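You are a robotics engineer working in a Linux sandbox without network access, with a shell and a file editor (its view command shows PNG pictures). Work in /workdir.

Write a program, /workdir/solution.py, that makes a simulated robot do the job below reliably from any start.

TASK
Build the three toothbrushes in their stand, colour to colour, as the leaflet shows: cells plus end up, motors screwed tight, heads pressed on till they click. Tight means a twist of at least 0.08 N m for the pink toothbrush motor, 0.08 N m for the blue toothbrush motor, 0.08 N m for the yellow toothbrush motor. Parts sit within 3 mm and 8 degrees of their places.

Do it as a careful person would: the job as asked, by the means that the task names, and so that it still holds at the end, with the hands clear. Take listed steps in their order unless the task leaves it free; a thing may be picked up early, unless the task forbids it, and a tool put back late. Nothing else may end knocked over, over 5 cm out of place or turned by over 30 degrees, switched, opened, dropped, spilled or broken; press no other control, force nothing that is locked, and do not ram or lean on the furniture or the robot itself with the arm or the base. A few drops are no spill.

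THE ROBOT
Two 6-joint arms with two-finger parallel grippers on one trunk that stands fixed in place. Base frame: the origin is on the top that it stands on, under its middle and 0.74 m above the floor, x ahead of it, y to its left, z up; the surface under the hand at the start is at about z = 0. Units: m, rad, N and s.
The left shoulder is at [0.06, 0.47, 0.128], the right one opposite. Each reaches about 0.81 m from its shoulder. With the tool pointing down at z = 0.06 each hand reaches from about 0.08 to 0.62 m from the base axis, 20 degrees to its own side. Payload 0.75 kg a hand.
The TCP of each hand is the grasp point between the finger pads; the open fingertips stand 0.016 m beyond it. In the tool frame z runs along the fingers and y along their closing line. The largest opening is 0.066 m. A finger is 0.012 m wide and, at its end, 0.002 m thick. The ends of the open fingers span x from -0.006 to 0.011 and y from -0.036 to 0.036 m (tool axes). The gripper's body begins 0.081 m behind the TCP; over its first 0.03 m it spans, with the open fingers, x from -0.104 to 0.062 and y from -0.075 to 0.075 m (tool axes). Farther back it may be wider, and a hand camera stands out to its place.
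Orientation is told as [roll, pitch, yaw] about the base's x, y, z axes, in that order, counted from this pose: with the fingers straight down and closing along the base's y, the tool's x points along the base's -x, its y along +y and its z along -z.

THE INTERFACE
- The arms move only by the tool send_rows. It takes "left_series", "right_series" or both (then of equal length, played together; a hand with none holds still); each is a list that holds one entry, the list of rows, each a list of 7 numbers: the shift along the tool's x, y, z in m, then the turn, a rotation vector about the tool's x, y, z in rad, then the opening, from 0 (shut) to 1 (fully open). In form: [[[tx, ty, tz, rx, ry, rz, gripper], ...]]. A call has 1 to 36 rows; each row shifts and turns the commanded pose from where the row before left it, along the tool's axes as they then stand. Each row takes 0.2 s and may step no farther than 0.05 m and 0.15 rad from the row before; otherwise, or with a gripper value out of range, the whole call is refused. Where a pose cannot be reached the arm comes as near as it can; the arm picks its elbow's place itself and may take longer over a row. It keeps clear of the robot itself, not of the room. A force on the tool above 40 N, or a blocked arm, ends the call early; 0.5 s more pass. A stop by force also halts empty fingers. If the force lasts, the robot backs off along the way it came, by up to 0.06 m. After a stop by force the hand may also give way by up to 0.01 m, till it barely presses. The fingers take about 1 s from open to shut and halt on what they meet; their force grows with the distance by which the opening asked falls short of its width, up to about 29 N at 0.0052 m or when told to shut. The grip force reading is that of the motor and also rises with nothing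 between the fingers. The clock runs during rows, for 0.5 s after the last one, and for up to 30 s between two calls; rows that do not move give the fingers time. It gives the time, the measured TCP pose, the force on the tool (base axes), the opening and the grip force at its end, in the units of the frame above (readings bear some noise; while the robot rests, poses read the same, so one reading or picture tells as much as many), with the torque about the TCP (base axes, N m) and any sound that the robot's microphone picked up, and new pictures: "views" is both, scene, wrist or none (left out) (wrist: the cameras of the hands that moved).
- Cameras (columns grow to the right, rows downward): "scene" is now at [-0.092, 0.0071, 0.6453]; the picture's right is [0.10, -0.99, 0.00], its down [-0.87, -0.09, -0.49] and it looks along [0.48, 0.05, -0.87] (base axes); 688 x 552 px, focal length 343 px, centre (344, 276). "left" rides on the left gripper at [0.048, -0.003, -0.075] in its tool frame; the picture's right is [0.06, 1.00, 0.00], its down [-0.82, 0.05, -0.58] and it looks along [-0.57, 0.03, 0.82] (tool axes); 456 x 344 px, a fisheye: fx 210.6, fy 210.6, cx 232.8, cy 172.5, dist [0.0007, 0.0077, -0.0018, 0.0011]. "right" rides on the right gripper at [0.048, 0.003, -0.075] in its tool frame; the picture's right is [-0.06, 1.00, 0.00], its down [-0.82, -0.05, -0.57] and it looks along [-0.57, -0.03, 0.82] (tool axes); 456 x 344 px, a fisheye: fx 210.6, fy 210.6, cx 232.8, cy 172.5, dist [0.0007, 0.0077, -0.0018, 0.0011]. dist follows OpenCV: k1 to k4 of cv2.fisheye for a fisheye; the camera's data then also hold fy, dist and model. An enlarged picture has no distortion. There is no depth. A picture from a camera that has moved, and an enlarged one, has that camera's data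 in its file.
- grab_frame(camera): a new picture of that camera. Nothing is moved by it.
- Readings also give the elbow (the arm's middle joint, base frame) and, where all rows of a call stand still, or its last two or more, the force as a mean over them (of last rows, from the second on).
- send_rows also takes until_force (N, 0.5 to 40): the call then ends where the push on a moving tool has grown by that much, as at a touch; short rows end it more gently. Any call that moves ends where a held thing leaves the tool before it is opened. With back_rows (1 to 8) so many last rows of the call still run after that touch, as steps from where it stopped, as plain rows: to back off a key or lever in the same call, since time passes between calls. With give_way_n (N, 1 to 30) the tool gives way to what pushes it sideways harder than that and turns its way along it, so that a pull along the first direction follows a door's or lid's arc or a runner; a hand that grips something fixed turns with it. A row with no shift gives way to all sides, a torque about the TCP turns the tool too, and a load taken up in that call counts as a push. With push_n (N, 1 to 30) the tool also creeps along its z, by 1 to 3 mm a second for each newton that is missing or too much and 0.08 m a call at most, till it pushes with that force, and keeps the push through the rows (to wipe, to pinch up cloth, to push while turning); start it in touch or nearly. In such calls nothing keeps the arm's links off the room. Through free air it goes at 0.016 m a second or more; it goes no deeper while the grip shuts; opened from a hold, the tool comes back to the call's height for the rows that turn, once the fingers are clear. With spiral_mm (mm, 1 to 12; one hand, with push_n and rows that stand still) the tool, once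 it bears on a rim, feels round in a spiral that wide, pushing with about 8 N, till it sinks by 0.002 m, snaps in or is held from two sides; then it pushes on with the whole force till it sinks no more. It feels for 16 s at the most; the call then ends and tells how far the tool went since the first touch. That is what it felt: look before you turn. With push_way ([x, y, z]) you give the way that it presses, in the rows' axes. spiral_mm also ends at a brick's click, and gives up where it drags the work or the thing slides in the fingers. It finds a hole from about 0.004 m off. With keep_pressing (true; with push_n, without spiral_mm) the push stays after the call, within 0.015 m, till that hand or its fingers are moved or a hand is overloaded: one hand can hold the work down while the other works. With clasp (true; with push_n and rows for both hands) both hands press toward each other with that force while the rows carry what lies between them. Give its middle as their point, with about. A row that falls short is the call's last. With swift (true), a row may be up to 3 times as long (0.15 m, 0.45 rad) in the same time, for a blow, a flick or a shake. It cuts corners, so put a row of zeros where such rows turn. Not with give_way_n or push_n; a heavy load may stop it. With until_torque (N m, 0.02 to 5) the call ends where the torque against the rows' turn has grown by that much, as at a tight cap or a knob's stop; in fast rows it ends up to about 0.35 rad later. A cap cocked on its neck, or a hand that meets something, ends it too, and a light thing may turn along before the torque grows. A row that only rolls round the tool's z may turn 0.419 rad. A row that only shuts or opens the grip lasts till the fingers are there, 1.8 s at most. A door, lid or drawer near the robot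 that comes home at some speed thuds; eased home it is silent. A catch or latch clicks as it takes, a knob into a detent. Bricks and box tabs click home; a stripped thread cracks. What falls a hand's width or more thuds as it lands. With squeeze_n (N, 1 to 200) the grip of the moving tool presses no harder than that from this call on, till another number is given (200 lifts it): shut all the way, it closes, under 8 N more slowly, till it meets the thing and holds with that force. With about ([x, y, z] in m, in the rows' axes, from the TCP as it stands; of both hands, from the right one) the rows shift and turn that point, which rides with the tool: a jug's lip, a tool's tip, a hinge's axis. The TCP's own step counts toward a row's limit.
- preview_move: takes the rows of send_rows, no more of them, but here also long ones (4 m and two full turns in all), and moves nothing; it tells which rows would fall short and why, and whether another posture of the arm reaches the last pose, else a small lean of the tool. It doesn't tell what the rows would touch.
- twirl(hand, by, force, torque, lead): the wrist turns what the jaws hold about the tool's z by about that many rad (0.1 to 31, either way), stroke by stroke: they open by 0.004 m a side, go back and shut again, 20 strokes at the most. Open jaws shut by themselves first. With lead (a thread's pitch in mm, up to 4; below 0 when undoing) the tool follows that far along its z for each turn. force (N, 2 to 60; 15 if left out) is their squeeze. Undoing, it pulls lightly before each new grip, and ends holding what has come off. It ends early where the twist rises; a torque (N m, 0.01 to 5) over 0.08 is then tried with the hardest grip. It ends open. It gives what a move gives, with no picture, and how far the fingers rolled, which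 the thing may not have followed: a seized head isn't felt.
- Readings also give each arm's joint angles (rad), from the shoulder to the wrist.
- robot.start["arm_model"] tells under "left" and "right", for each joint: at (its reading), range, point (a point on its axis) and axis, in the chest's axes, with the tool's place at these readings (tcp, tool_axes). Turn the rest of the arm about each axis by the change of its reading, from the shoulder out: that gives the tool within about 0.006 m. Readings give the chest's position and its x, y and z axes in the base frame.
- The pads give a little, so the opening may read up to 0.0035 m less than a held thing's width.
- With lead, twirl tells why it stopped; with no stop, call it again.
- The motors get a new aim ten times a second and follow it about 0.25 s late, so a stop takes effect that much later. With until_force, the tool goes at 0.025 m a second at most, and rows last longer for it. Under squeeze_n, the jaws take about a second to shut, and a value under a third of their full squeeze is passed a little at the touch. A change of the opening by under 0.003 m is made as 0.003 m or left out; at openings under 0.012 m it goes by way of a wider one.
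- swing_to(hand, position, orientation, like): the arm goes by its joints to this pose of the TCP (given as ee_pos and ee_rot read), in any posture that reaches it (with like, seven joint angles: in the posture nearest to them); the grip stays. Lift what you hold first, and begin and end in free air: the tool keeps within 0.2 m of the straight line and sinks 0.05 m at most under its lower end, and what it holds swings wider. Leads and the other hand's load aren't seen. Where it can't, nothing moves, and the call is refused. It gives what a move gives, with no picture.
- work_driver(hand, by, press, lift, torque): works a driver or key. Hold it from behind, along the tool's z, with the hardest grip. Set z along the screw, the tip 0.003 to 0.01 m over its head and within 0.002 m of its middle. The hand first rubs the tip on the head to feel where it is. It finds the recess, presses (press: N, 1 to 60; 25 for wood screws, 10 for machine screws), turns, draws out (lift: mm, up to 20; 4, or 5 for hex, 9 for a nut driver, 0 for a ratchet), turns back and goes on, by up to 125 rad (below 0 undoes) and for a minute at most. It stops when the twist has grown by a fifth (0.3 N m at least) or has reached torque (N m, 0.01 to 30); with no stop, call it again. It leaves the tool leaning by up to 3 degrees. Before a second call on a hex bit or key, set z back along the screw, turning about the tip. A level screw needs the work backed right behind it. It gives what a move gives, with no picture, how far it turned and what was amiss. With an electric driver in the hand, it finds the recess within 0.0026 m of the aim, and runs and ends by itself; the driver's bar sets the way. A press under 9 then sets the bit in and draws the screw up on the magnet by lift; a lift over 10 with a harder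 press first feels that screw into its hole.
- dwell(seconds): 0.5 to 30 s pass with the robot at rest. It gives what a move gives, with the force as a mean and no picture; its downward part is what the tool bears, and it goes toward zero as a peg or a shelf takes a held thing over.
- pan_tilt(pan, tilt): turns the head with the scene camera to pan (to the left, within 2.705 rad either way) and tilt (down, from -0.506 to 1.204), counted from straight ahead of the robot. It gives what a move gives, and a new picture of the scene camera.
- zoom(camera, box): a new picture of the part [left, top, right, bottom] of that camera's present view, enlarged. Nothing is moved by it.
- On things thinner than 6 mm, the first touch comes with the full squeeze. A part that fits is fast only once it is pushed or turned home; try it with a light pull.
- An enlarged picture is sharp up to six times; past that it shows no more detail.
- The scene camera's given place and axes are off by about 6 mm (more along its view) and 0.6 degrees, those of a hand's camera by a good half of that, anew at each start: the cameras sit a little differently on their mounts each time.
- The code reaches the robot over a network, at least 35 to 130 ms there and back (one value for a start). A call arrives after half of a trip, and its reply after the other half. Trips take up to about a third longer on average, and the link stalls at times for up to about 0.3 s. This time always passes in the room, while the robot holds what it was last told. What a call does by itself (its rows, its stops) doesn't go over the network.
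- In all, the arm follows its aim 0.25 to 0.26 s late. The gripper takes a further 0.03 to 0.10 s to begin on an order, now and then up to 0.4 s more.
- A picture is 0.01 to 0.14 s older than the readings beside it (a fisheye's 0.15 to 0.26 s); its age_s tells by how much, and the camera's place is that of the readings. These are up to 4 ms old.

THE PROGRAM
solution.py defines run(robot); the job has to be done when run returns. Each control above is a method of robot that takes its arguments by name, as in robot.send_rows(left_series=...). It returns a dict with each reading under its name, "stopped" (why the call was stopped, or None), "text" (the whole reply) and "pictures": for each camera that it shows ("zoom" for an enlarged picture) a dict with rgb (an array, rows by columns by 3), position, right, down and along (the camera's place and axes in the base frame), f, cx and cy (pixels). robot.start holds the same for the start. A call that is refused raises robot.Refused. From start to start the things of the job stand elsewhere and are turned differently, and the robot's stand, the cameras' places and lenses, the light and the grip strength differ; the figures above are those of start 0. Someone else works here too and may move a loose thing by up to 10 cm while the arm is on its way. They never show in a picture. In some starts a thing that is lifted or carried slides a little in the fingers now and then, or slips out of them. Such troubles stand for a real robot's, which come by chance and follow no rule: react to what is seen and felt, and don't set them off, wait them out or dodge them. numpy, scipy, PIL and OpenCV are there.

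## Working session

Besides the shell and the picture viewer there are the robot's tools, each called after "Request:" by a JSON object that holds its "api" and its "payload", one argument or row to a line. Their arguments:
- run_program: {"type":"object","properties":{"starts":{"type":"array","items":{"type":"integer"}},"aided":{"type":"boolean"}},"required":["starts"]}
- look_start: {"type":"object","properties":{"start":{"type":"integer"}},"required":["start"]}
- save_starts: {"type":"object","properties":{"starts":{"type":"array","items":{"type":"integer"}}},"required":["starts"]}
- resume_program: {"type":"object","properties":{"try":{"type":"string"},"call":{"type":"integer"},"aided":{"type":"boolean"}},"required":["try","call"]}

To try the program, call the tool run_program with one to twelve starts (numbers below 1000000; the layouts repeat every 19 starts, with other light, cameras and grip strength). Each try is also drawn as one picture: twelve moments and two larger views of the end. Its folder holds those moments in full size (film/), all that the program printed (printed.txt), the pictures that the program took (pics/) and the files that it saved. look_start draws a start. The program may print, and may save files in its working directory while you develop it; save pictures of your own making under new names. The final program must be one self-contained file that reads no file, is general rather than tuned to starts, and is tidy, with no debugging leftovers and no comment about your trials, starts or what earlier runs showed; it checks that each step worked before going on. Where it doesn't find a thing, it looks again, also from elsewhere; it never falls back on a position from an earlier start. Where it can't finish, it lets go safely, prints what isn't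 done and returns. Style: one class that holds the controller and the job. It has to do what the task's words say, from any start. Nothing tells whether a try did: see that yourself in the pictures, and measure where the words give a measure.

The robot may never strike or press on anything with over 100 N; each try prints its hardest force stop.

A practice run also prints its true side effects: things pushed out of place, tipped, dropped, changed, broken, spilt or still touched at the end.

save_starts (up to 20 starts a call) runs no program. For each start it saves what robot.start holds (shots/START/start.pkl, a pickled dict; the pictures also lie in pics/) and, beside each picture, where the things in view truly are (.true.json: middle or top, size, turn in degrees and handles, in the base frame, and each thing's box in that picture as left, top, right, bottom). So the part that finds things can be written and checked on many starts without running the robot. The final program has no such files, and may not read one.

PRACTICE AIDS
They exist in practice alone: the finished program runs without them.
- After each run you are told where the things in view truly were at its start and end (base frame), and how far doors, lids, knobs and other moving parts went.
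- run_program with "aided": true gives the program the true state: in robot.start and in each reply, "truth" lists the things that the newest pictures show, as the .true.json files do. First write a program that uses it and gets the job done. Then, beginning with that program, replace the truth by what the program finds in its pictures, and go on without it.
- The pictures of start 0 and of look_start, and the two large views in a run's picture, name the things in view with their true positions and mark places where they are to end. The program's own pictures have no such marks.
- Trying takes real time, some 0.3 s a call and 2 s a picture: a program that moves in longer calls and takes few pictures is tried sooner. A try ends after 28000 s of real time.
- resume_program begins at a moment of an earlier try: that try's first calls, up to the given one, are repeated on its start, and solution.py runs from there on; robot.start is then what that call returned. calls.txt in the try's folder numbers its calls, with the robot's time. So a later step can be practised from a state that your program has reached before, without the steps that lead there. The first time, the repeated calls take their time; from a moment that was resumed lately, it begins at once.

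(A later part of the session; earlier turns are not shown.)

Request:
{"api": "run_program", "payload": {
  "starts": [38,40,41,42,45,47,48,50,51,52,54,55],
  "aided": false
}}

```text
start 38: the program ran to its end; ended at 1373 s after 722 calls; force stops 0; side effects: none; picture: runs/031_start38/film.png
truly, at the start (base frame, m): pink toothbrush handle middle [0.291, 0.211, 0.049], turned -90.0 degrees; toothbrush dry cell middle [0.203, 0.179, 0.039], turned 28.0 degrees; pink name ring middle [0.189, -0.146, 0.018], turned -47.0 degrees; blue toothbrush handle middle [0.348, 0.401, 0.012], turned -138.0 degrees; toothbrush dry cell middle [0.201, 0.211, 0.039], turned -90.0 degrees; blue name ring middle [0.227, 0.139, 0.018], turned 57.0 degrees; yellow toothbrush handle middle [0.25, 0.182, 0.049], turned -102.0 degrees; toothbrush dry cell middle [0.254, 0.255, 0.039], turned 134.0 degrees; yellow name ring middle [0.171, -0.227, 0.018], turned -90.0 degrees; pink toothbrush motor middle [0.351, -0.24, 0.012], turned 32.0 degrees; pink bristled brush head middle [0.229, -0.171, 0.052], turned -90.0 degrees; blue toothbrush motor middle [0.285, 0.088, 0.026], turned 148.0 degrees; blue bristled brush head middle [0.229, -0.227, 0.052], turned -90.0 degrees; yellow toothbrush motor middle [0.267, -0.18, 0.026], turned -168.0 degrees; yellow bristled brush head middle [0.229, -0.115, 0.052], turned -90.0 degrees; toothbrush leaflet middle [0.448, 0.026, 0.133], turned -90.0 degrees
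truly, at the end (base frame, m): pink toothbrush handle middle [0.231, 0.082, 0.061], turned -93.0 degrees; pink name ring middle [0.231, 0.082, 0.151], turned 18.0 degrees; blue toothbrush handle middle [0.231, 0.02, 0.061], turned -92.0 degrees; blue name ring middle [0.231, 0.02, 0.151], turned 134.0 degrees; yellow toothbrush handle middle [0.231, -0.042, 0.061], turned -93.0 degrees; yellow name ring middle [0.231, -0.042, 0.151], turned -50.0 degrees; pink toothbrush motor middle [0.231, 0.082, 0.128], turned 48.0 degrees; pink bristled brush head middle [0.229, 0.082, 0.193], turned -95.0 degrees; blue toothbrush motor middle [0.231, 0.02, 0.128], turned 51.0 degrees; blue bristled brush head middle [0.229, 0.02, 0.193], turned -93.0 degrees; yellow toothbrush motor middle [0.231, -0.042, 0.128], turned -28.0 degrees; yellow bristled brush head middle [0.229, -0.042, 0.193], turned -91.0 degrees; small yellow t-shirt middle [0.349, -0.401, 0.032], its own corners (two of the hem, then the upper outer ends) [[0.27, -0.405, 0.001], [0.342, -0.397, 0.001], [0.398, -0.499, 0.001], [0.294, -0.324, 0.001]], the middle of its top edge [0.433, -0.423, 0.005], 20% lying open; toothbrush leaflet middle [0.448, 0.026, 0.133], turned -90.0 degrees; stone toothbrush stand middle [0.231, 0.02, 0.032], turned -90.0 degrees; toothbrush parts board middle [0.231, 0.02, 0.014], turned -90.0 degrees
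Trouble: the right arm was stopped: stopped in row 9 (right hand): the held thing left the tool; the commanded pose is now the measured one
All three toothbrushes are built.

start 40: the program ran to its end; ended at 1262 s after 655 calls; force stops 0; side effects: none; picture: runs/031_start40/film.png
truly, at the start (base frame, m): pink toothbrush handle middle [0.195, 0.156, 0.049], turned -45.0 degrees; toothbrush dry cell middle [0.114, -0.056, 0.039], turned -158.0 degrees; pink name ring middle [0.116, 0.069, 0.018], turned -153.0 degrees; blue toothbrush handle middle [0.306, 0.256, 0.035], turned 89.0 degrees; toothbrush dry cell middle [0.09, 0.165, 0.039], turned 70.0 degrees; blue name ring middle [0.219, -0.262, 0.018], turned 70.0 degrees; yellow toothbrush handle middle [0.244, -0.072, 0.049], turned -83.0 degrees; toothbrush dry cell middle [0.102, 0.258, 0.025], turned 107.0 degrees; yellow name ring middle [0.237, -0.336, 0.004], turned 118.0 degrees; pink toothbrush motor middle [0.278, -0.281, 0.027], turned 49.0 degrees; pink bristled brush head middle [0.179, -0.221, 0.052], turned -90.0 degrees; blue toothbrush motor middle [0.254, -0.141, 0.027], turned 150.0 degrees; blue bristled brush head middle [0.179, -0.277, 0.052], turned -90.0 degrees; yellow toothbrush motor middle [0.241, -0.221, 0.055], turned -90.0 degrees; yellow bristled brush head middle [0.179, -0.165, 0.052], turned -90.0 degrees; toothbrush leaflet middle [0.393, -0.025, 0.133], turned -90.0 degrees
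truly, at the end (base frame, m): pink toothbrush handle middle [0.181, 0.032, 0.061], turned -92.0 degrees; pink name ring middle [0.181, 0.033, 0.151], turned -52.0 degrees; blue toothbrush handle middle [0.181, -0.03, 0.061], turned 87.0 degrees; blue name ring middle [0.181, -0.03, 0.151], turned -145.0 degrees; yellow toothbrush handle middle [0.181, -0.092, 0.061], turned -92.0 degrees; yellow name ring middle [0.181, -0.092, 0.151], turned 104.0 degrees; pink toothbrush motor middle [0.181, 0.032, 0.128], turned 152.0 degrees; pink bristled brush head middle [0.179, 0.032, 0.193], turned -90.0 degrees; blue toothbrush motor middle [0.181, -0.03, 0.128], turned 9.0 degrees; blue bristled brush head middle [0.179, -0.03, 0.193], turned -87.0 degrees; yellow toothbrush motor middle [0.181, -0.092, 0.128], turned 121.0 degrees; yellow bristled brush head middle [0.179, -0.092, 0.193], turned -89.0 degrees; small yellow t-shirt middle [0.299, -0.451, 0.032], its own corners (two of the hem, then the upper outer ends) [[0.22, -0.455, 0.001], [0.292, -0.447, 0.001], [0.348, -0.549, 0.001], [0.244, -0.374, 0.001]], the middle of its top edge [0.383, -0.473, 0.005], 20% lying open; toothbrush leaflet middle [0.393, -0.025, 0.133], turned -90.0 degrees; stone toothbrush stand middle [0.181, -0.03, 0.032], turned -90.0 degrees; toothbrush parts board middle [0.181, -0.03, 0.014], turned -90.0 degrees
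All three toothbrushes are built.

start 41: the program ran to its end; ended at 1279 s after 670 calls; force stops 0; side effects: none; picture: runs/031_start41/film.png
truly, at the start (base frame, m): pink toothbrush handle middle [0.305, 0.112, 0.049], turned -163.0 degrees; toothbrush dry cell middle [0.15, -0.037, 0.039], turned -155.0 degrees; pink name ring middle [0.137, -0.148, 0.018], turned 150.0 degrees; blue toothbrush handle middle [0.378, 0.289, 0.035], turned 159.0 degrees; toothbrush dry cell middle [0.239, 0.222, 0.039], turned 116.0 degrees; blue name ring middle [0.237, -0.266, 0.008], turned 4.0 degrees; yellow toothbrush handle middle [0.289, 0.055, 0.049], turned 116.0 degrees; toothbrush dry cell middle [0.177, 0.299, 0.039], turned 29.0 degrees; yellow name ring middle [0.163, -0.246, 0.018], turned -75.0 degrees; pink toothbrush motor middle [0.182, -0.191, 0.027], turned -130.0 degrees; pink bristled brush head middle [0.229, -0.171, 0.052], turned -90.0 degrees; blue toothbrush motor middle [0.307, -0.007, 0.027], turned 84.0 degrees; blue bristled brush head middle [0.229, -0.227, 0.052], turned -90.0 degrees; yellow toothbrush motor middle [0.316, -0.142, 0.027], turned -133.0 degrees; yellow bristled brush head middle [0.229, -0.115, 0.052], turned -90.0 degrees; toothbrush leaflet middle [0.445, -0.008, 0.133], turned -90.0 degrees
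truly, at the end (base frame, m): pink toothbrush handle middle [0.231, 0.082, 0.061], turned -92.0 degrees; pink name ring middle [0.231, 0.082, 0.151], turned -129.0 degrees; blue toothbrush handle middle [0.231, 0.02, 0.061], turned 88.0 degrees; blue name ring middle [0.231, 0.02, 0.151], turned 58.0 degrees; yellow toothbrush handle middle [0.231, -0.042, 0.061], turned 87.0 degrees; yellow name ring middle [0.231, -0.042, 0.151], turned -42.0 degrees; pink toothbrush motor middle [0.231, 0.082, 0.128], turned 135.0 degrees; pink bristled brush head middle [0.229, 0.082, 0.193], turned -87.0 degrees; blue toothbrush motor middle [0.231, 0.02, 0.128], turned 5.0 degrees; blue bristled brush head middle [0.229, 0.021, 0.193], turned -93.0 degrees; yellow toothbrush motor middle [0.231, -0.042, 0.128], turned 3.0 degrees; yellow bristled brush head middle [0.229, -0.042, 0.193], turned -92.0 degrees; small yellow t-shirt middle [0.349, -0.401, 0.032], its own corners (two of the hem, then the upper outer ends) [[0.27, -0.405, 0.001], [0.342, -0.397, 0.001], [0.398, -0.499, 0.001], [0.294, -0.324, 0.001]], the middle of its top edge [0.433, -0.423, 0.005], 20% lying open; stone toothbrush stand middle [0.231, 0.02, 0.032], turned -90.0 degrees; toothbrush leaflet middle [0.445, -0.008, 0.133], turned -90.0 degrees; toothbrush parts board middle [0.231, 0.02, 0.014], turned -90.0 degrees
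All three toothbrushes are built.

start 42: the program ran to its end; ended at 1301 s after 673 calls; force stops 0; side effects: none; picture: runs/031_start42/film.png
truly, at the start (base frame, m): pink toothbrush handle middle [0.241, 0.161, 0.049], turned -90.0 degrees; toothbrush dry cell middle [0.103, 0.03, 0.039], turned 127.0 degrees; pink name ring middle [0.091, -0.082, 0.018], turned -74.0 degrees; blue toothbrush handle middle [0.305, 0.253, 0.035], turned 41.0 degrees; toothbrush dry cell middle [0.218, 0.227, 0.039], turned -157.0 degrees; blue name ring middle [0.092, -0.221, 0.018], turned 130.0 degrees; yellow toothbrush handle middle [0.256, -0.031, 0.049], turned -35.0 degrees; toothbrush dry cell middle [0.098, 0.262, 0.025], turned 70.0 degrees; yellow name ring middle [0.143, -0.245, 0.018], turned -74.0 degrees; pink toothbrush motor middle [0.038, -0.272, 0.012], turned 38.0 degrees; pink bristled brush head middle [0.179, -0.221, 0.052], turned -90.0 degrees; blue toothbrush motor middle [0.241, -0.165, 0.055], turned -90.0 degrees; blue bristled brush head middle [0.179, -0.277, 0.052], turned -90.0 degrees; yellow toothbrush motor middle [0.255, -0.239, 0.027], turned -149.0 degrees; yellow bristled brush head middle [0.179, -0.165, 0.052], turned -90.0 degrees; toothbrush leaflet middle [0.391, -0.03, 0.133], turned -90.0 degrees
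truly, at the end (base frame, m): pink toothbrush handle middle [0.181, 0.032, 0.061], turned -92.0 degrees; pink name ring middle [0.181, 0.032, 0.151], turned -4.0 degrees; blue toothbrush handle middle [0.181, -0.03, 0.061], turned -93.0 degrees; blue name ring middle [0.182, -0.03, 0.151], turned 114.0 degrees; yellow toothbrush handle middle [0.181, -0.092, 0.061], turned -93.0 degrees; yellow name ring middle [0.181, -0.092, 0.151], turned -177.0 degrees; pink toothbrush motor middle [0.181, 0.032, 0.128], turned 82.0 degrees; pink bristled brush head middle [0.179, 0.032, 0.193], turned -91.0 degrees; blue toothbrush motor middle [0.181, -0.031, 0.128], turned 117.0 degrees; blue bristled brush head middle [0.179, -0.03, 0.193], turned -92.0 degrees; yellow toothbrush motor middle [0.181, -0.092, 0.128], turned 28.0 degrees; yellow bristled brush head middle [0.179, -0.092, 0.193], turned -90.0 degrees; small yellow t-shirt middle [0.299, -0.451, 0.032], its own corners (two of the hem, then the upper outer ends) [[0.22, -0.455, 0.001], [0.292, -0.447, 0.001], [0.348, -0.549, 0.001], [0.244, -0.374, 0.001]], the middle of its top edge [0.383, -0.473, 0.005], 20% lying open; toothbrush leaflet middle [0.391, -0.03, 0.133], turned -90.0 degrees; stone toothbrush stand middle [0.181, -0.03, 0.032], turned -90.0 degrees; toothbrush parts board middle [0.181, -0.03, 0.014], turned -90.0 degrees
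All three toothbrushes are built.

start 45: the program ran to its end; ended at 1693 s after 928 calls; force stops 0; side effects: none; picture: runs/031_start45/film.png
truly, at the start (base frame, m): pink toothbrush handle middle [0.241, 0.211, 0.049], turned -90.0 degrees; toothbrush dry cell middle [0.089, 0.138, 0.039], turned 124.0 degrees; pink name ring middle [0.099, -0.137, 0.018], turned -179.0 degrees; blue toothbrush handle middle [0.298, 0.344, 0.035], turned -50.0 degrees; toothbrush dry cell middle [0.174, 0.24, 0.039], turned 149.0 degrees; blue name ring middle [0.125, -0.24, 0.018], turned -166.0 degrees; yellow toothbrush handle middle [0.241, 0.155, 0.049], turned -90.0 degrees; toothbrush dry cell middle [0.073, 0.262, 0.025], turned 108.0 degrees; yellow name ring middle [0.293, -0.238, 0.004], turned -25.0 degrees; pink toothbrush motor middle [0.229, -0.253, 0.026], turned 165.0 degrees; pink bristled brush head middle [0.179, -0.171, 0.052], turned -90.0 degrees; blue toothbrush motor middle [0.254, -0.055, 0.027], turned 145.0 degrees; blue bristled brush head middle [0.179, -0.227, 0.052], turned -90.0 degrees; yellow toothbrush motor middle [0.239, -0.144, 0.027], turned -111.0 degrees; yellow bristled brush head middle [0.179, -0.115, 0.052], turned -90.0 degrees; toothbrush leaflet middle [0.395, 0.037, 0.133], turned -91.0 degrees
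truly, at the end (base frame, m): pink toothbrush handle middle [0.171, 0.078, 0.061], turned -93.0 degrees; pink name ring middle [0.171, 0.078, 0.151], turned 167.0 degrees; blue toothbrush handle middle [0.168, 0.016, 0.061], turned -92.0 degrees; blue name ring middle [0.168, 0.017, 0.151], turned -85.0 degrees; yellow toothbrush handle middle [0.166, -0.045, 0.061], turned -93.0 degrees; yellow name ring middle [0.166, -0.045, 0.151], turned 29.0 degrees; pink toothbrush motor middle [0.171, 0.078, 0.128], turned -151.0 degrees; pink bristled brush head middle [0.169, 0.078, 0.193], turned -94.0 degrees; blue toothbrush motor middle [0.168, 0.016, 0.128], turned 92.0 degrees; blue bristled brush head middle [0.166, 0.017, 0.193], turned -93.0 degrees; yellow toothbrush motor middle [0.166, -0.045, 0.128], turned -8.0 degrees; yellow bristled brush head middle [0.164, -0.046, 0.193], turned -95.0 degrees; small yellow t-shirt middle [0.299, -0.401, 0.032], its own corners (two of the hem, then the upper outer ends) [[0.22, -0.405, 0.001], [0.292, -0.397, 0.001], [0.348, -0.499, 0.001], [0.244, -0.324, 0.001]], the middle of its top edge [0.383, -0.423, 0.005], 20% lying open; toothbrush leaflet middle [0.395, 0.037, 0.133], turned -91.0 degrees; stone toothbrush stand middle [0.168, 0.016, 0.032], turned -92.0 degrees; toothbrush parts board middle [0.168, 0.016, 0.014], turned -92.0 degrees
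Trouble: the left arm was stopped: stopped in row 4 (left hand): the held thing left the tool; the commanded pose is now the measured one
Trouble: the left arm was stopped: stopped in row 6 (left hand): the held thing left the tool; the commanded pose is now the measured one
Trouble: the right arm was stopped: stopped in row 5 (right hand): the held thing left the tool; the commanded pose is now the measured one
Trouble: the right arm was stopped: stopped in row 5 (right hand): the held thing left the tool; the commanded pose is now the measured one
Trouble: the right arm was stopped: stopped in row 5 (right hand): the held thing left the tool; the commanded pose is now the measured one
All three toothbrushes are built.

start 47: the program ran to its end; ended at 1502 s after 778 calls; force stops 0; side effects: none; picture: runs/031_start47/film.png
truly, at the start (base frame, m): pink toothbrush handle middle [0.2, 0.158, 0.049], turned -22.0 degrees; toothbrush dry cell middle [0.118, 0.166, 0.039], turned 66.0 degrees; pink name ring middle [0.031, -0.148, 0.004], turned 21.0 degrees; blue toothbrush handle middle [0.325, 0.288, 0.012], turned 78.0 degrees; toothbrush dry cell middle [0.079, 0.223, 0.025], turned -110.0 degrees; blue name ring middle [0.243, -0.271, 0.004], turned -64.0 degrees; yellow toothbrush handle middle [0.245, 0.022, 0.049], turned -85.0 degrees; toothbrush dry cell middle [0.081, 0.312, 0.025], turned -155.0 degrees; yellow name ring middle [0.09, -0.206, 0.018], turned -10.0 degrees; pink toothbrush motor middle [0.269, -0.219, 0.025], turned 124.0 degrees; pink bristled brush head middle [0.179, -0.171, 0.052], turned -90.0 degrees; blue toothbrush motor middle [0.251, -0.079, 0.027], turned -171.0 degrees; blue bristled brush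 head middle [0.179, -0.227, 0.052], turned -90.0 degrees; yellow toothbrush motor middle [0.241, -0.171, 0.055], turned -90.0 degrees; yellow bristled brush head middle [0.179, -0.115, 0.052], turned -90.0 degrees; toothbrush leaflet middle [0.391, 0.02, 0.133], turned -90.0 degrees
truly, at the end (base frame, m): pink toothbrush handle middle [0.181, 0.082, 0.061], turned -92.0 degrees; pink name ring middle [0.181, 0.082, 0.151], turned 7.0 degrees; blue toothbrush handle middle [0.181, 0.02, 0.061], turned 87.0 degrees; blue name ring middle [0.181, 0.02, 0.151], turned 96.0 degrees; yellow toothbrush handle middle [0.181, -0.042, 0.061], turned -92.0 degrees; yellow name ring middle [0.181, -0.041, 0.151], turned -10.0 degrees; pink toothbrush motor middle [0.181, 0.082, 0.128], turned 124.0 degrees; pink bristled brush head middle [0.179, 0.082, 0.193], turned -91.0 degrees; blue toothbrush motor middle [0.181, 0.02, 0.128], turned 152.0 degrees; blue bristled brush head middle [0.179, 0.021, 0.193], turned -92.0 degrees; yellow toothbrush motor middle [0.181, -0.042, 0.128], turned 114.0 degrees; yellow bristled brush head middle [0.179, -0.042, 0.193], turned -89.0 degrees; small yellow t-shirt middle [0.299, -0.401, 0.032], its own corners (two of the hem, then the upper outer ends) [[0.22, -0.405, 0.001], [0.292, -0.397, 0.001], [0.348, -0.499, 0.001], [0.244, -0.324, 0.001]], the middle of its top edge [0.383, -0.423, 0.005], 20% lying open; toothbrush leaflet middle [0.391, 0.02, 0.133], turned -90.0 degrees; stone toothbrush stand middle [0.181, 0.02, 0.032], turned -90.0 degrees; toothbrush parts board middle [0.181, 0.02, 0.014], turned -90.0 degrees
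All three toothbrushes are built.

start 48: the program ran to its end; ended at 1445 s after 826 calls; force stops 0; side effects: none; picture: runs/031_start48/film.png
truly, at the start (base frame, m): pink toothbrush handle middle [0.241, 0.161, 0.049], turned -90.0 degrees; toothbrush dry cell middle [0.124, 0.128, 0.039], turned 86.0 degrees; pink name ring middle [0.055, 0.11, 0.004], turned 103.0 degrees; blue toothbrush handle middle [0.309, 0.243, 0.035], turned -176.0 degrees; toothbrush dry cell middle [0.151, 0.161, 0.039], turned -90.0 degrees; blue name ring middle [0.178, -0.324, 0.004], turned 0.0 degrees; yellow toothbrush handle middle [0.241, 0.01, 0.049], turned 50.0 degrees; toothbrush dry cell middle [0.173, 0.203, 0.039], turned 102.0 degrees; yellow name ring middle [0.093, -0.3, 0.018], turned -178.0 degrees; pink toothbrush motor middle [0.017, -0.25, 0.012], turned 18.0 degrees; pink bristled brush head middle [0.179, -0.221, 0.052], turned -90.0 degrees; blue toothbrush motor middle [0.238, -0.055, 0.027], turned -128.0 degrees; blue bristled brush head middle [0.179, -0.277, 0.052], turned -90.0 degrees; yellow toothbrush motor middle [0.247, -0.127, 0.027], turned -153.0 degrees; yellow bristled brush head middle [0.179, -0.165, 0.052], turned -90.0 degrees; toothbrush leaflet middle [0.391, -0.03, 0.133], turned -90.0 degrees
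truly, at the end (base frame, m): pink toothbrush handle middle [0.181, 0.033, 0.061], turned -93.0 degrees; pink name ring middle [0.181, 0.033, 0.151], turned 172.0 degrees; blue toothbrush handle middle [0.181, -0.029, 0.061], turned -91.0 degrees; blue name ring middle [0.181, -0.029, 0.151], turned -20.0 degrees; yellow toothbrush handle middle [0.181, -0.091, 0.061], turned 87.0 degrees; yellow name ring middle [0.181, -0.091, 0.151], turned -173.0 degrees; pink toothbrush motor middle [0.181, 0.033, 0.128], turned 96.0 degrees; pink bristled brush head middle [0.179, 0.033, 0.193], turned -92.0 degrees; blue toothbrush motor middle [0.181, -0.029, 0.128], turned 151.0 degrees; blue bristled brush head middle [0.179, -0.029, 0.193], turned -92.0 degrees; yellow toothbrush motor middle [0.181, -0.091, 0.128], turned 38.0 degrees; yellow bristled brush head middle [0.179, -0.091, 0.193], turned -92.0 degrees; small yellow t-shirt middle [0.299, -0.451, 0.032], its own corners (two of the hem, then the upper outer ends) [[0.22, -0.455, 0.001], [0.292, -0.447, 0.001], [0.348, -0.549, 0.001], [0.244, -0.374, 0.001]], the middle of its top edge [0.383, -0.473, 0.005], 20% lying open; toothbrush leaflet middle [0.391, -0.03, 0.133], turned -90.0 degrees; stone toothbrush stand middle [0.181, -0.029, 0.032], turned -90.0 degrees; toothbrush parts board middle [0.181, -0.03, 0.014], turned -90.0 degrees
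All three toothbrushes are built.

start 50: the program ran to its end; ended at 1338 s after 676 calls; force stops 0; side effects: none; picture: runs/031_start50/film.png
truly, at the start (base frame, m): pink toothbrush handle middle [0.2, 0.171, 0.049], turned 158.0 degrees; toothbrush dry cell middle [0.106, -0.184, 0.039], turned -76.0 degrees; pink name ring middle [0.072, -0.14, 0.004], turned 15.0 degrees; blue toothbrush handle middle [0.301, 0.214, 0.035], turned 168.0 degrees; toothbrush dry cell middle [0.112, 0.167, 0.039], turned -26.0 degrees; blue name ring middle [0.121, -0.221, 0.018], turned -90.0 degrees; yellow toothbrush handle middle [0.262, -0.121, 0.049], turned 100.0 degrees; toothbrush dry cell middle [0.144, 0.279, 0.007], turned 0.0 degrees; yellow name ring middle [0.064, -0.267, 0.004], turned -151.0 degrees; pink toothbrush motor middle [0.248, -0.327, 0.02], turned -115.0 degrees; pink bristled brush head middle [0.179, -0.221, 0.052], turned -90.0 degrees; blue toothbrush motor middle [0.254, -0.04, 0.026], turned 171.0 degrees; blue bristled brush head middle [0.179, -0.277, 0.052], turned -90.0 degrees; yellow toothbrush motor middle [0.254, -0.205, 0.026], turned -127.0 degrees; yellow bristled brush head middle [0.179, -0.165, 0.052], turned -90.0 degrees; toothbrush leaflet middle [0.397, -0.027, 0.133], turned -90.0 degrees
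truly, at the end (base frame, m): pink toothbrush handle middle [0.181, 0.032, 0.061], turned 88.0 degrees; pink name ring middle [0.181, 0.031, 0.151], turned -177.0 degrees; blue toothbrush handle middle [0.181, -0.03, 0.061], turned -92.0 degrees; blue name ring middle [0.181, -0.03, 0.151], turned -44.0 degrees; yellow toothbrush handle middle [0.181, -0.092, 0.061], turned 87.0 degrees; yellow name ring middle [0.181, -0.092, 0.151], turned 101.0 degrees; pink toothbrush motor middle [0.181, 0.032, 0.128], turned -120.0 degrees; pink bristled brush head middle [0.179, 0.032, 0.193], turned -91.0 degrees; blue toothbrush motor middle [0.181, -0.03, 0.128], turned 156.0 degrees; blue bristled brush head middle [0.179, -0.03, 0.193], turned -92.0 degrees; yellow toothbrush motor middle [0.181, -0.092, 0.128], turned -3.0 degrees; yellow bristled brush head middle [0.179, -0.092, 0.193], turned -92.0 degrees; small yellow t-shirt middle [0.299, -0.451, 0.032], its own corners (two of the hem, then the upper outer ends) [[0.22, -0.455, 0.001], [0.292, -0.447, 0.001], [0.348, -0.549, 0.001], [0.244, -0.374, 0.001]], the middle of its top edge [0.383, -0.473, 0.005], 20% lying open; toothbrush leaflet middle [0.397, -0.027, 0.133], turned -90.0 degrees; stone toothbrush stand middle [0.181, -0.03, 0.032], turned -90.0 degrees; toothbrush parts board middle [0.181, -0.03, 0.014], turned -90.0 degrees
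All three toothbrushes are built.

start 51: the program ran to its end; ended at 1294 s after 642 calls; force stops 0; side effects: none; picture: runs/031_start51/film.png
truly, at the start (base frame, m): pink toothbrush handle middle [0.313, 0.107, 0.049], turned 84.0 degrees; toothbrush dry cell middle [0.177, 0.133, 0.039], turned -41.0 degrees; pink name ring middle [0.148, 0.031, 0.018], turned 130.0 degrees; blue toothbrush handle middle [0.365, 0.318, 0.035], turned -13.0 degrees; toothbrush dry cell middle [0.208, 0.229, 0.039], turned 150.0 degrees; blue name ring middle [0.193, -0.191, 0.018], turned -95.0 degrees; yellow toothbrush handle middle [0.244, 0.198, 0.049], turned -113.0 degrees; toothbrush dry cell middle [0.109, 0.256, 0.007], turned 87.0 degrees; yellow name ring middle [0.228, -0.272, 0.004], turned 104.0 degrees; pink toothbrush motor middle [0.307, -0.255, 0.026], turned 76.0 degrees; pink bristled brush head middle [0.229, -0.171, 0.052], turned -90.0 degrees; blue toothbrush motor middle [0.265, -0.159, 0.026], turned -179.0 degrees; blue bristled brush head middle [0.229, -0.227, 0.052], turned -90.0 degrees; yellow toothbrush motor middle [0.313, -0.063, 0.026], turned -144.0 degrees; yellow bristled brush head middle [0.229, -0.115, 0.052], turned -90.0 degrees; toothbrush leaflet middle [0.441, 0.02, 0.133], turned -90.0 degrees
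truly, at the end (base frame, m): pink toothbrush handle middle [0.231, 0.081, 0.061], turned 89.0 degrees; pink name ring middle [0.231, 0.081, 0.151], turned -126.0 degrees; blue toothbrush handle middle [0.231, 0.02, 0.061], turned -92.0 degrees; blue name ring middle [0.231, 0.021, 0.151], turned -91.0 degrees; yellow toothbrush handle middle [0.231, -0.042, 0.061], turned -90.0 degrees; yellow name ring middle [0.232, -0.043, 0.151], turned 93.0 degrees; pink toothbrush motor middle [0.231, 0.081, 0.128], turned 106.0 degrees; pink bristled brush head middle [0.229, 0.082, 0.193], turned -90.0 degrees; blue toothbrush motor middle [0.231, 0.02, 0.128], turned 79.0 degrees; blue bristled brush head middle [0.229, 0.02, 0.193], turned -93.0 degrees; yellow toothbrush motor middle [0.231, -0.042, 0.128], turned 37.0 degrees; yellow bristled brush head middle [0.229, -0.042, 0.193], turned -92.0 degrees; small yellow t-shirt middle [0.349, -0.401, 0.032], its own corners (two of the hem, then the upper outer ends) [[0.27, -0.405, 0.001], [0.342, -0.397, 0.001], [0.398, -0.499, 0.001], [0.294, -0.324, 0.001]], the middle of its top edge [0.433, -0.423, 0.005], 20% lying open; toothbrush leaflet middle [0.441, 0.02, 0.133], turned -90.0 degrees; stone toothbrush stand middle [0.231, 0.02, 0.032], turned -90.0 degrees; toothbrush parts board middle [0.231, 0.02, 0.014], turned -90.0 degrees
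All three toothbrushes are built.

start 52: the program ran to its end; ended at 1261 s after 650 calls; force stops 0; side effects: none; picture: runs/031_start52/film.png
truly, at the start (base frame, m): pink toothbrush handle middle [0.248, -0.012, 0.049], turned -31.0 degrees; toothbrush dry cell middle [0.098, 0.062, 0.039], turned 85.0 degrees; pink name ring middle [0.112, 0.097, 0.018], turned -175.0 degrees; blue toothbrush handle middle [0.264, 0.335, 0.012], turned 162.0 degrees; toothbrush dry cell middle [0.184, 0.14, 0.039], turned -67.0 degrees; blue name ring middle [0.169, -0.324, 0.004], turned -118.0 degrees; yellow toothbrush handle middle [0.262, 0.133, 0.049], turned 121.0 degrees; toothbrush dry cell middle [0.097, 0.173, 0.039], turned -50.0 degrees; yellow name ring middle [0.09, -0.269, 0.018], turned -38.0 degrees; pink toothbrush motor middle [0.331, -0.312, 0.012], turned 168.0 degrees; pink bristled brush head middle [0.179, -0.221, 0.052], turned -90.0 degrees; blue toothbrush motor middle [0.241, -0.165, 0.055], turned -90.0 degrees; blue bristled brush head middle [0.179, -0.277, 0.052], turned -90.0 degrees; yellow toothbrush motor middle [0.263, -0.213, 0.027], turned -102.0 degrees; yellow bristled brush head middle [0.179, -0.165, 0.052], turned -90.0 degrees; toothbrush leaflet middle [0.396, -0.013, 0.133], turned -91.0 degrees
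truly, at the end (base frame, m): pink toothbrush handle middle [0.181, 0.032, 0.061], turned -94.0 degrees; pink name ring middle [0.181, 0.032, 0.151], turned -67.0 degrees; blue toothbrush handle middle [0.181, -0.03, 0.061], turned -93.0 degrees; blue name ring middle [0.181, -0.03, 0.151], turned -129.0 degrees; yellow toothbrush handle middle [0.181, -0.091, 0.061], turned 89.0 degrees; yellow name ring middle [0.181, -0.092, 0.151], turned -38.0 degrees; pink toothbrush motor middle [0.181, 0.032, 0.128], turned -12.0 degrees; pink bristled brush head middle [0.179, 0.032, 0.193], turned -93.0 degrees; blue toothbrush motor middle [0.181, -0.03, 0.128], turned 159.0 degrees; blue bristled brush head middle [0.179, -0.03, 0.193], turned -91.0 degrees; yellow toothbrush motor middle [0.181, -0.091, 0.128], turned 30.0 degrees; yellow bristled brush head middle [0.179, -0.091, 0.193], turned -92.0 degrees; small yellow t-shirt middle [0.299, -0.451, 0.032], its own corners (two of the hem, then the upper outer ends) [[0.22, -0.455, 0.001], [0.292, -0.447, 0.001], [0.348, -0.549, 0.001], [0.244, -0.374, 0.001]], the middle of its top edge [0.383, -0.473, 0.005], 20% lying open; toothbrush leaflet middle [0.396, -0.013, 0.133], turned -91.0 degrees; stone toothbrush stand middle [0.181, -0.03, 0.032], turned -90.0 degrees; toothbrush parts board middle [0.181, -0.03, 0.014], turned -90.0 degrees
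Trouble: the pink motor is not where it was
All three toothbrushes are built.

start 54: the program ran to its end; ended at 1187 s after 604 calls; force stops 0; side effects: none; picture: runs/031_start54/film.png
truly, at the start (base frame, m): pink toothbrush handle middle [0.244, 0.025, 0.049], turned -25.0 degrees; toothbrush dry cell middle [0.1, -0.027, 0.039], turned -94.0 degrees; pink name ring middle [0.116, 0.093, 0.018], turned 83.0 degrees; blue toothbrush handle middle [0.253, 0.295, 0.035], turned 172.0 degrees; toothbrush dry cell middle [0.139, 0.188, 0.039], turned -91.0 degrees; blue name ring middle [0.121, -0.221, 0.018], turned -90.0 degrees; yellow toothbrush handle middle [0.212, 0.103, 0.049], turned 1.0 degrees; toothbrush dry cell middle [0.088, 0.208, 0.039], turned -8.0 degrees; yellow name ring middle [0.143, -0.285, 0.018], turned -145.0 degrees; pink toothbrush motor middle [0.359, -0.266, 0.013], turned -177.0 degrees; pink bristled brush head middle [0.179, -0.221, 0.052], turned -90.0 degrees; blue toothbrush motor middle [0.249, -0.113, 0.026], turned 4.0 degrees; blue bristled brush head middle [0.179, -0.277, 0.052], turned -90.0 degrees; yellow toothbrush motor middle [0.241, -0.221, 0.055], turned -90.0 degrees; yellow bristled brush head middle [0.179, -0.165, 0.052], turned -90.0 degrees; toothbrush leaflet middle [0.391, 0.005, 0.133], turned -91.0 degrees
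truly, at the end (base frame, m): pink toothbrush handle middle [0.181, 0.032, 0.061], turned -94.0 degrees; pink name ring middle [0.181, 0.032, 0.151], turned -154.0 degrees; blue toothbrush handle middle [0.181, -0.03, 0.061], turned 88.0 degrees; blue name ring middle [0.181, -0.03, 0.151], turned -36.0 degrees; yellow toothbrush handle middle [0.181, -0.092, 0.061], turned -93.0 degrees; yellow name ring middle [0.181, -0.092, 0.151], turned -86.0 degrees; pink toothbrush motor middle [0.181, 0.032, 0.128], turned 146.0 degrees; pink bristled brush head middle [0.179, 0.032, 0.193], turned -91.0 degrees; blue toothbrush motor middle [0.181, -0.03, 0.128], turned 12.0 degrees; blue bristled brush head middle [0.179, -0.029, 0.193], turned -93.0 degrees; yellow toothbrush motor middle [0.181, -0.092, 0.128], turned 121.0 degrees; yellow bristled brush head middle [0.179, -0.092, 0.193], turned -92.0 degrees; small yellow t-shirt middle [0.299, -0.45, 0.03], its own corners (two of the hem, then the upper outer ends) [[0.22, -0.455, 0.001], [0.292, -0.447, 0.001], [0.348, -0.549, 0.001], [0.244, -0.374, 0.001]], the middle of its top edge [0.383, -0.473, 0.005], 20% lying open; stone toothbrush stand middle [0.181, -0.03, 0.032], turned -90.0 degrees; toothbrush leaflet middle [0.391, 0.005, 0.133], turned -91.0 degrees; toothbrush parts board middle [0.181, -0.03, 0.014], turned -90.0 degrees
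All three toothbrushes are built.

start 55: the program ran to its end; ended at 1246 s after 689 calls; force stops 0; side effects: none; picture: runs/031_start55/film.png
truly, at the start (base frame, m): pink toothbrush handle middle [0.246, 0.057, 0.049], turned -97.0 degrees; toothbrush dry cell middle [0.123, 0.004, 0.039], turned -13.0 degrees; pink name ring middle [0.024, -0.184, 0.004], turned 65.0 degrees; blue toothbrush handle middle [0.29, 0.259, 0.035], turned 139.0 degrees; toothbrush dry cell middle [0.179, 0.131, 0.039], turned -56.0 degrees; blue name ring middle [0.097, -0.236, 0.018], turned -22.0 degrees; yellow toothbrush handle middle [0.204, 0.186, 0.049], turned 143.0 degrees; toothbrush dry cell middle [0.137, 0.186, 0.039], turned 93.0 degrees; yellow name ring middle [0.29, -0.296, 0.008], turned -83.0 degrees; pink toothbrush motor middle [0.271, -0.33, 0.011], turned -118.0 degrees; pink bristled brush head middle [0.179, -0.221, 0.052], turned -90.0 degrees; blue toothbrush motor middle [0.241, -0.073, 0.027], turned 146.0 degrees; blue bristled brush head middle [0.179, -0.277, 0.052], turned -90.0 degrees; yellow toothbrush motor middle [0.245, -0.143, 0.026], turned -108.0 degrees; yellow bristled brush head middle [0.179, -0.165, 0.052], turned -90.0 degrees; toothbrush leaflet middle [0.391, -0.03, 0.133], turned -90.0 degrees
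truly, at the end (base frame, m): pink toothbrush handle middle [0.181, 0.032, 0.061], turned -92.0 degrees; pink name ring middle [0.181, 0.032, 0.151], turned 56.0 degrees; blue toothbrush handle middle [0.181, -0.03, 0.061], turned 88.0 degrees; blue name ring middle [0.181, -0.03, 0.151], turned -23.0 degrees; yellow toothbrush handle middle [0.181, -0.092, 0.061], turned 89.0 degrees; yellow name ring middle [0.181, -0.092, 0.151], turned -145.0 degrees; pink toothbrush motor middle [0.181, 0.032, 0.128], turned 91.0 degrees; pink bristled brush head middle [0.179, 0.032, 0.193], turned -91.0 degrees; blue toothbrush motor middle [0.181, -0.03, 0.128], turned 151.0 degrees; blue bristled brush head middle [0.179, -0.03, 0.193], turned -93.0 degrees; yellow toothbrush motor middle [0.181, -0.092, 0.128], turned -4.0 degrees; yellow bristled brush head middle [0.179, -0.092, 0.193], turned -92.0 degrees; small yellow t-shirt middle [0.299, -0.451, 0.032], its own corners (two of the hem, then the upper outer ends) [[0.22, -0.455, 0.001], [0.292, -0.447, 0.001], [0.348, -0.549, 0.001], [0.244, -0.374, 0.001]], the middle of its top edge [0.383, -0.473, 0.005], 20% lying open; toothbrush leaflet middle [0.391, -0.03, 0.133], turned -90.0 degrees; stone toothbrush stand middle [0.181, -0.03, 0.032], turned -90.0 degrees; toothbrush parts board middle [0.181, -0.03, 0.014], turned -90.0 degrees
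All three toothbrushes are built.
```

```bash
cd /workdir; ls runs/031_start45 | head -20; for k in 38 40 41 42 45 47 48 50 51 52 54 55; do echo "$k twist=$(grep -c 'twist at the wrist rose' runs/031_start$k/calls.txt) snap=$(grep -c -i 'snap' runs/031_start$k/calls.txt) thud=$(grep -c -i 'thud' runs/031_start$k/calls.txt) crack=$(grep -c -i crack runs/031_start$k/calls.txt)"; done; head -c 1500 runs/031_start45/calls.txt; grep -n "left the tool" runs/031_start45/calls.txt | cut -c1-260
```

```text
calls.txt
film
film.png
pics
printed.txt
solution.py
38 twist=0 snap=0 thud=0 crack=0
40 twist=0 snap=0 thud=0 crack=0
41 twist=0 snap=0 thud=0 crack=0
42 twist=0 snap=0 thud=0 crack=0
45 twist=0 snap=0 thud=0 crack=0
47 twist=0 snap=0 thud=0 crack=0
48 twist=0 snap=0 thud=0 crack=0
50 twist=0 snap=0 thud=0 crack=0
51 twist=0 snap=0 thud=0 crack=0
52 twist=0 snap=0 thud=0 crack=0
54 twist=0 snap=0 thud=0 crack=0
55 twist=0 snap=0 thud=0 crack=0
1 0.8 s swing_to
2 0.9 s grab_frame
3 0.9 s zoom
4 1.8 s swing_to
5 1.8 s grab_frame
6 1.9 s zoom
7 5.3 s send_rows
8 8.7 s send_rows
9 9.4 s send_rows
10 10.2 s send_rows
11 10.2 s grab_frame
12 10.6 s zoom
13 10.7 s zoom
14 10.7 s zoom
15 10.8 s grab_frame
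16 13.1 s send_rows
17 13.1 s grab_frame
18 13.2 s zoom
19 13.2 s zoom
20 15.9 s send_rows
21 16.0 s grab_frame
22 16.1 s zoom
23 16.1 s zoom
24 19.4 s send_rows
25 19.5 s grab_frame
26 22.1 s send_rows
27 22.2 s grab_frame
28 22.2 s zoom
29 22.3 s zoom
30 24.6 s send_rows
31 24.6 s grab_frame
32 24.7 s zoom
33 24.7 s zoom
34 28.0 s send_rows
35 61.5 s send_rows
36 61.6 s grab_frame
37 61.7 s zoom
38 62.6 s send_rows
39 63.6 s send_rows
40 64.5 s send_rows
41 65.3 s send_rows
42 66.1 s send_rows
43 66.8 s send_rows
44 68.0 s send_rows
45 69.5 s send_rows
46 74.0 s send_rows
47 74.0 s grab_frame
48 74.1 s zoom
49 74.9 s send_rows
50 75.9 s send_rows
51 76.7 s send_rows
52 77.4 s send_rows
53 78.2 s send_rows
54 79.2 s send_rows
55 81.1 s send_rows
56 81.2 s grab_frame
57 81.2 s zoom
58 97.9 s send_rows
59 100.5 s send_rows
60 100.5 s grab_frame
61 100.6 s zoom
62 101.7 s send_rows
63 102.7 s send_rows
64 104.2 s send_rows
65 105.0 s send_rows
66 105.8 s send_rows
67 106.5 s send_rows
68 107.3 s send_rows
69 108.0 s send_rows
70 108.8 s send_rows
71 109.6 s send_rows
72 110.7 s send_rows
73 112.3 s send_rows
74 116.5 s send_rows
75 116.6 s grab_frame
76 116.6 s zoom
77 117.5 s send_rows
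78 118.3 s send_rows
79 119.0 s send_
```

View /workdir/runs/031_start45/film.png

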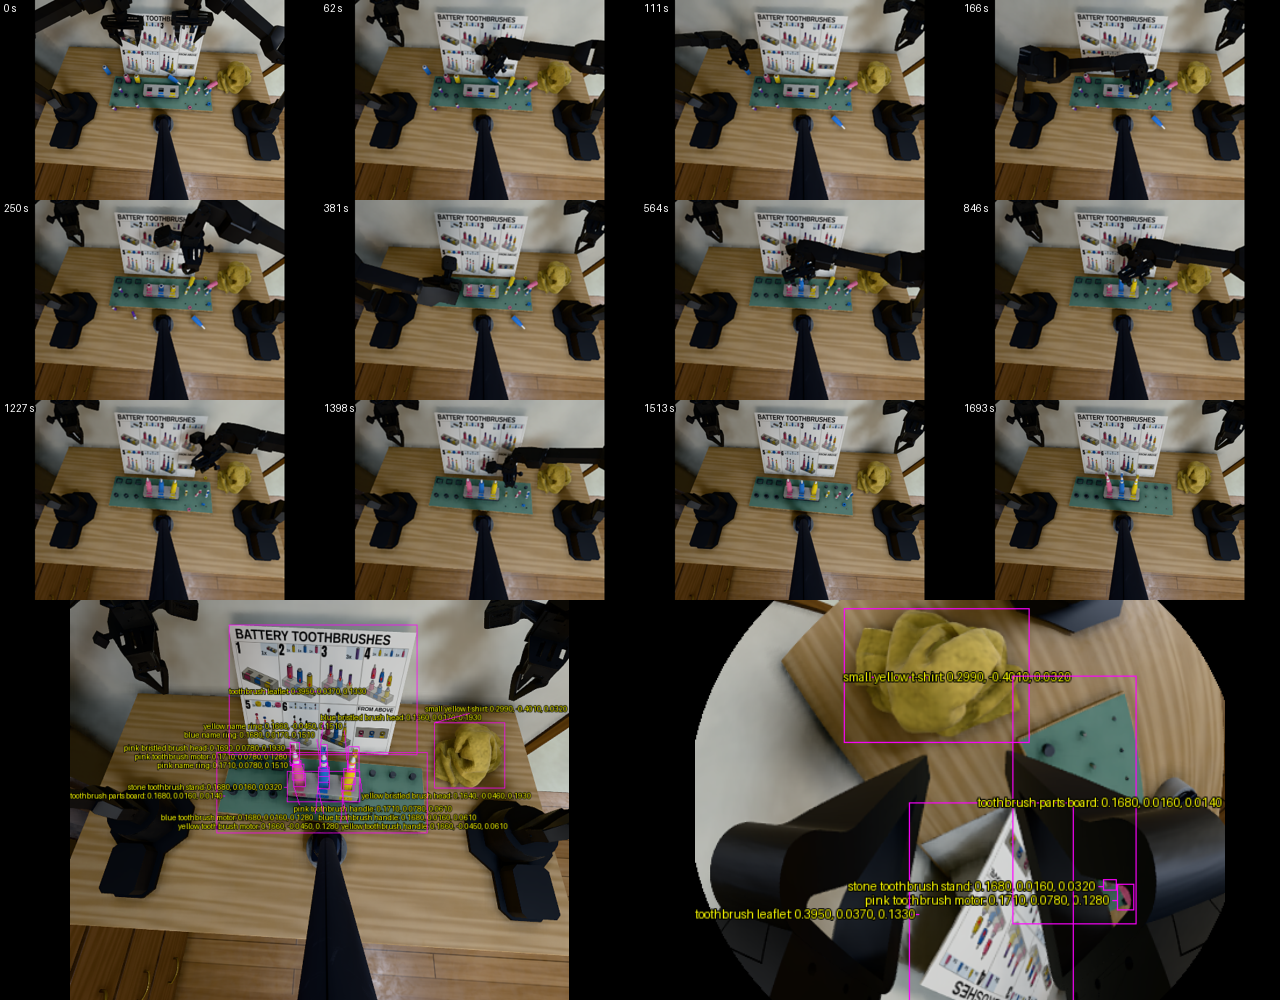

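```bash
cd /workdir; ls runs/031_start45/film; ls runs/031_start45/pics | grep -c png; ls runs/031_start45/pics | grep scene.png; grep -c twirl runs/031_start*/calls.txt; cat dev/sheet.py; cat runs/031_start45/pics/$(ls runs/031_start45/pics | grep scene.json | sed -n 2p); grep -n -v -E "send_rows|grab_frame|zoom" runs/031_start45/calls.txt | tr '\n' ';'
```

```text
00_0s.png
01_62s.png
02_111s.png
03_166s.png
04_250s.png
05_381s.png
06_564s.png
07_846s.png
08_1227s.png
09_1398s.png
10_1513s.png
11_1693s.png
301
000_scene.png
012_scene.png
187_scene.png
295_scene.png
640_scene.png
766_scene.png
834_scene.png
runs/031_start38/calls.txt:12
runs/031_start40/calls.txt:12
runs/031_start41/calls.txt:12
runs/031_start42/calls.txt:12
runs/031_start45/calls.txt:12
runs/031_start47/calls.txt:12
runs/031_start48/calls.txt:12
runs/031_start50/calls.txt:12
runs/031_start51/calls.txt:12
runs/031_start52/calls.txt:12
runs/031_start54/calls.txt:12
runs/031_start55/calls.txt:12
import sys,glob,cv2,numpy as np
# sheet.py out cols size files/run:pic...
out,cols,size=sys.argv[1],int(sys.argv[2]),int(sys.argv[3]); I=[]
for a in sys.argv[4:]:
    if ':' in a:
        r,n=a.split(':'); F=[glob.glob(f'runs/{r}/f{int(k):03d}_*.jpg')[0] for k in n.split(',')]
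    else: F=[a]
    for f in F:
        im=cv2.imread(f); s=size/max(im.shape[:2]); im=cv2.resize(im,None,fx=s,fy=s,interpolation=cv2.INTER_AREA)
        c=np.zeros((size,size,3),np.uint8); c[:im.shape[0],:im.shape[1]]=im[:size,:size]
        cv2.putText(c,f.split('runs/')[-1][4:],(4,14),0,0.45,(0,255,255),1); I.append(c)
while len(I)%cols: I.append(I[0]*0)
cv2.imwrite(out,np.vstack([np.hstack(I[i:i+cols]) for i in range(0,len(I),cols)]))
{"position": [-0.1021, 0.0029, 0.6367], "right": [0.0516, -0.9987, 0.0], "down": [-0.9308, -0.0481, -0.3624], "along": [0.3619, 0.0187, -0.932], "f": 336.1, "cx": 344.0, "cy": 276.0, "age_s": 0.039}1:1 0.8 s swing_to;4:4 1.8 s swing_to;160:160 228.2 s swing_to;162:162 229.9 s swing_to;261:261 386.9 s swing_to;263:263 388.4 s swing_to;291:291 436.4 s preview_move;356:356 564.0 s twirl;358:358 566.5 s swing_to;367:367 610.9 s twirl;369:369 613.4 s swing_to;375:375 648.4 s twirl;377:377 651.0 s swing_to;383:383 672.2 s twirl;385:385 674.8 s swing_to;445:445 800.0 s twirl;447:447 802.5 s swing_to;453:453 845.6 s twirl;455:455 848.1 s swing_to;462:462 895.6 s twirl;464:464 898.1 s swing_to;470:470 937.5 s twirl;472:472 940.0 s swing_to;544:544 1075.4 s twirl;546:546 1077.9 s swing_to;552:552 1119.8 s twirl;554:554 1122.4 s swing_to;560:560 1164.5 s twirl;562:562 1167.0 s swing_to;569:569 1198.3 s twirl;571:571 1200.9 s swing_to;588:588 1228.5 s swing_to;591:591 1232.9 s swing_to;712:712 1399.7 s swing_to;715:715 1405.0 s swing_to;779:779 1503.1 s swing_to;782:782 1507.2 s swing_to;
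```

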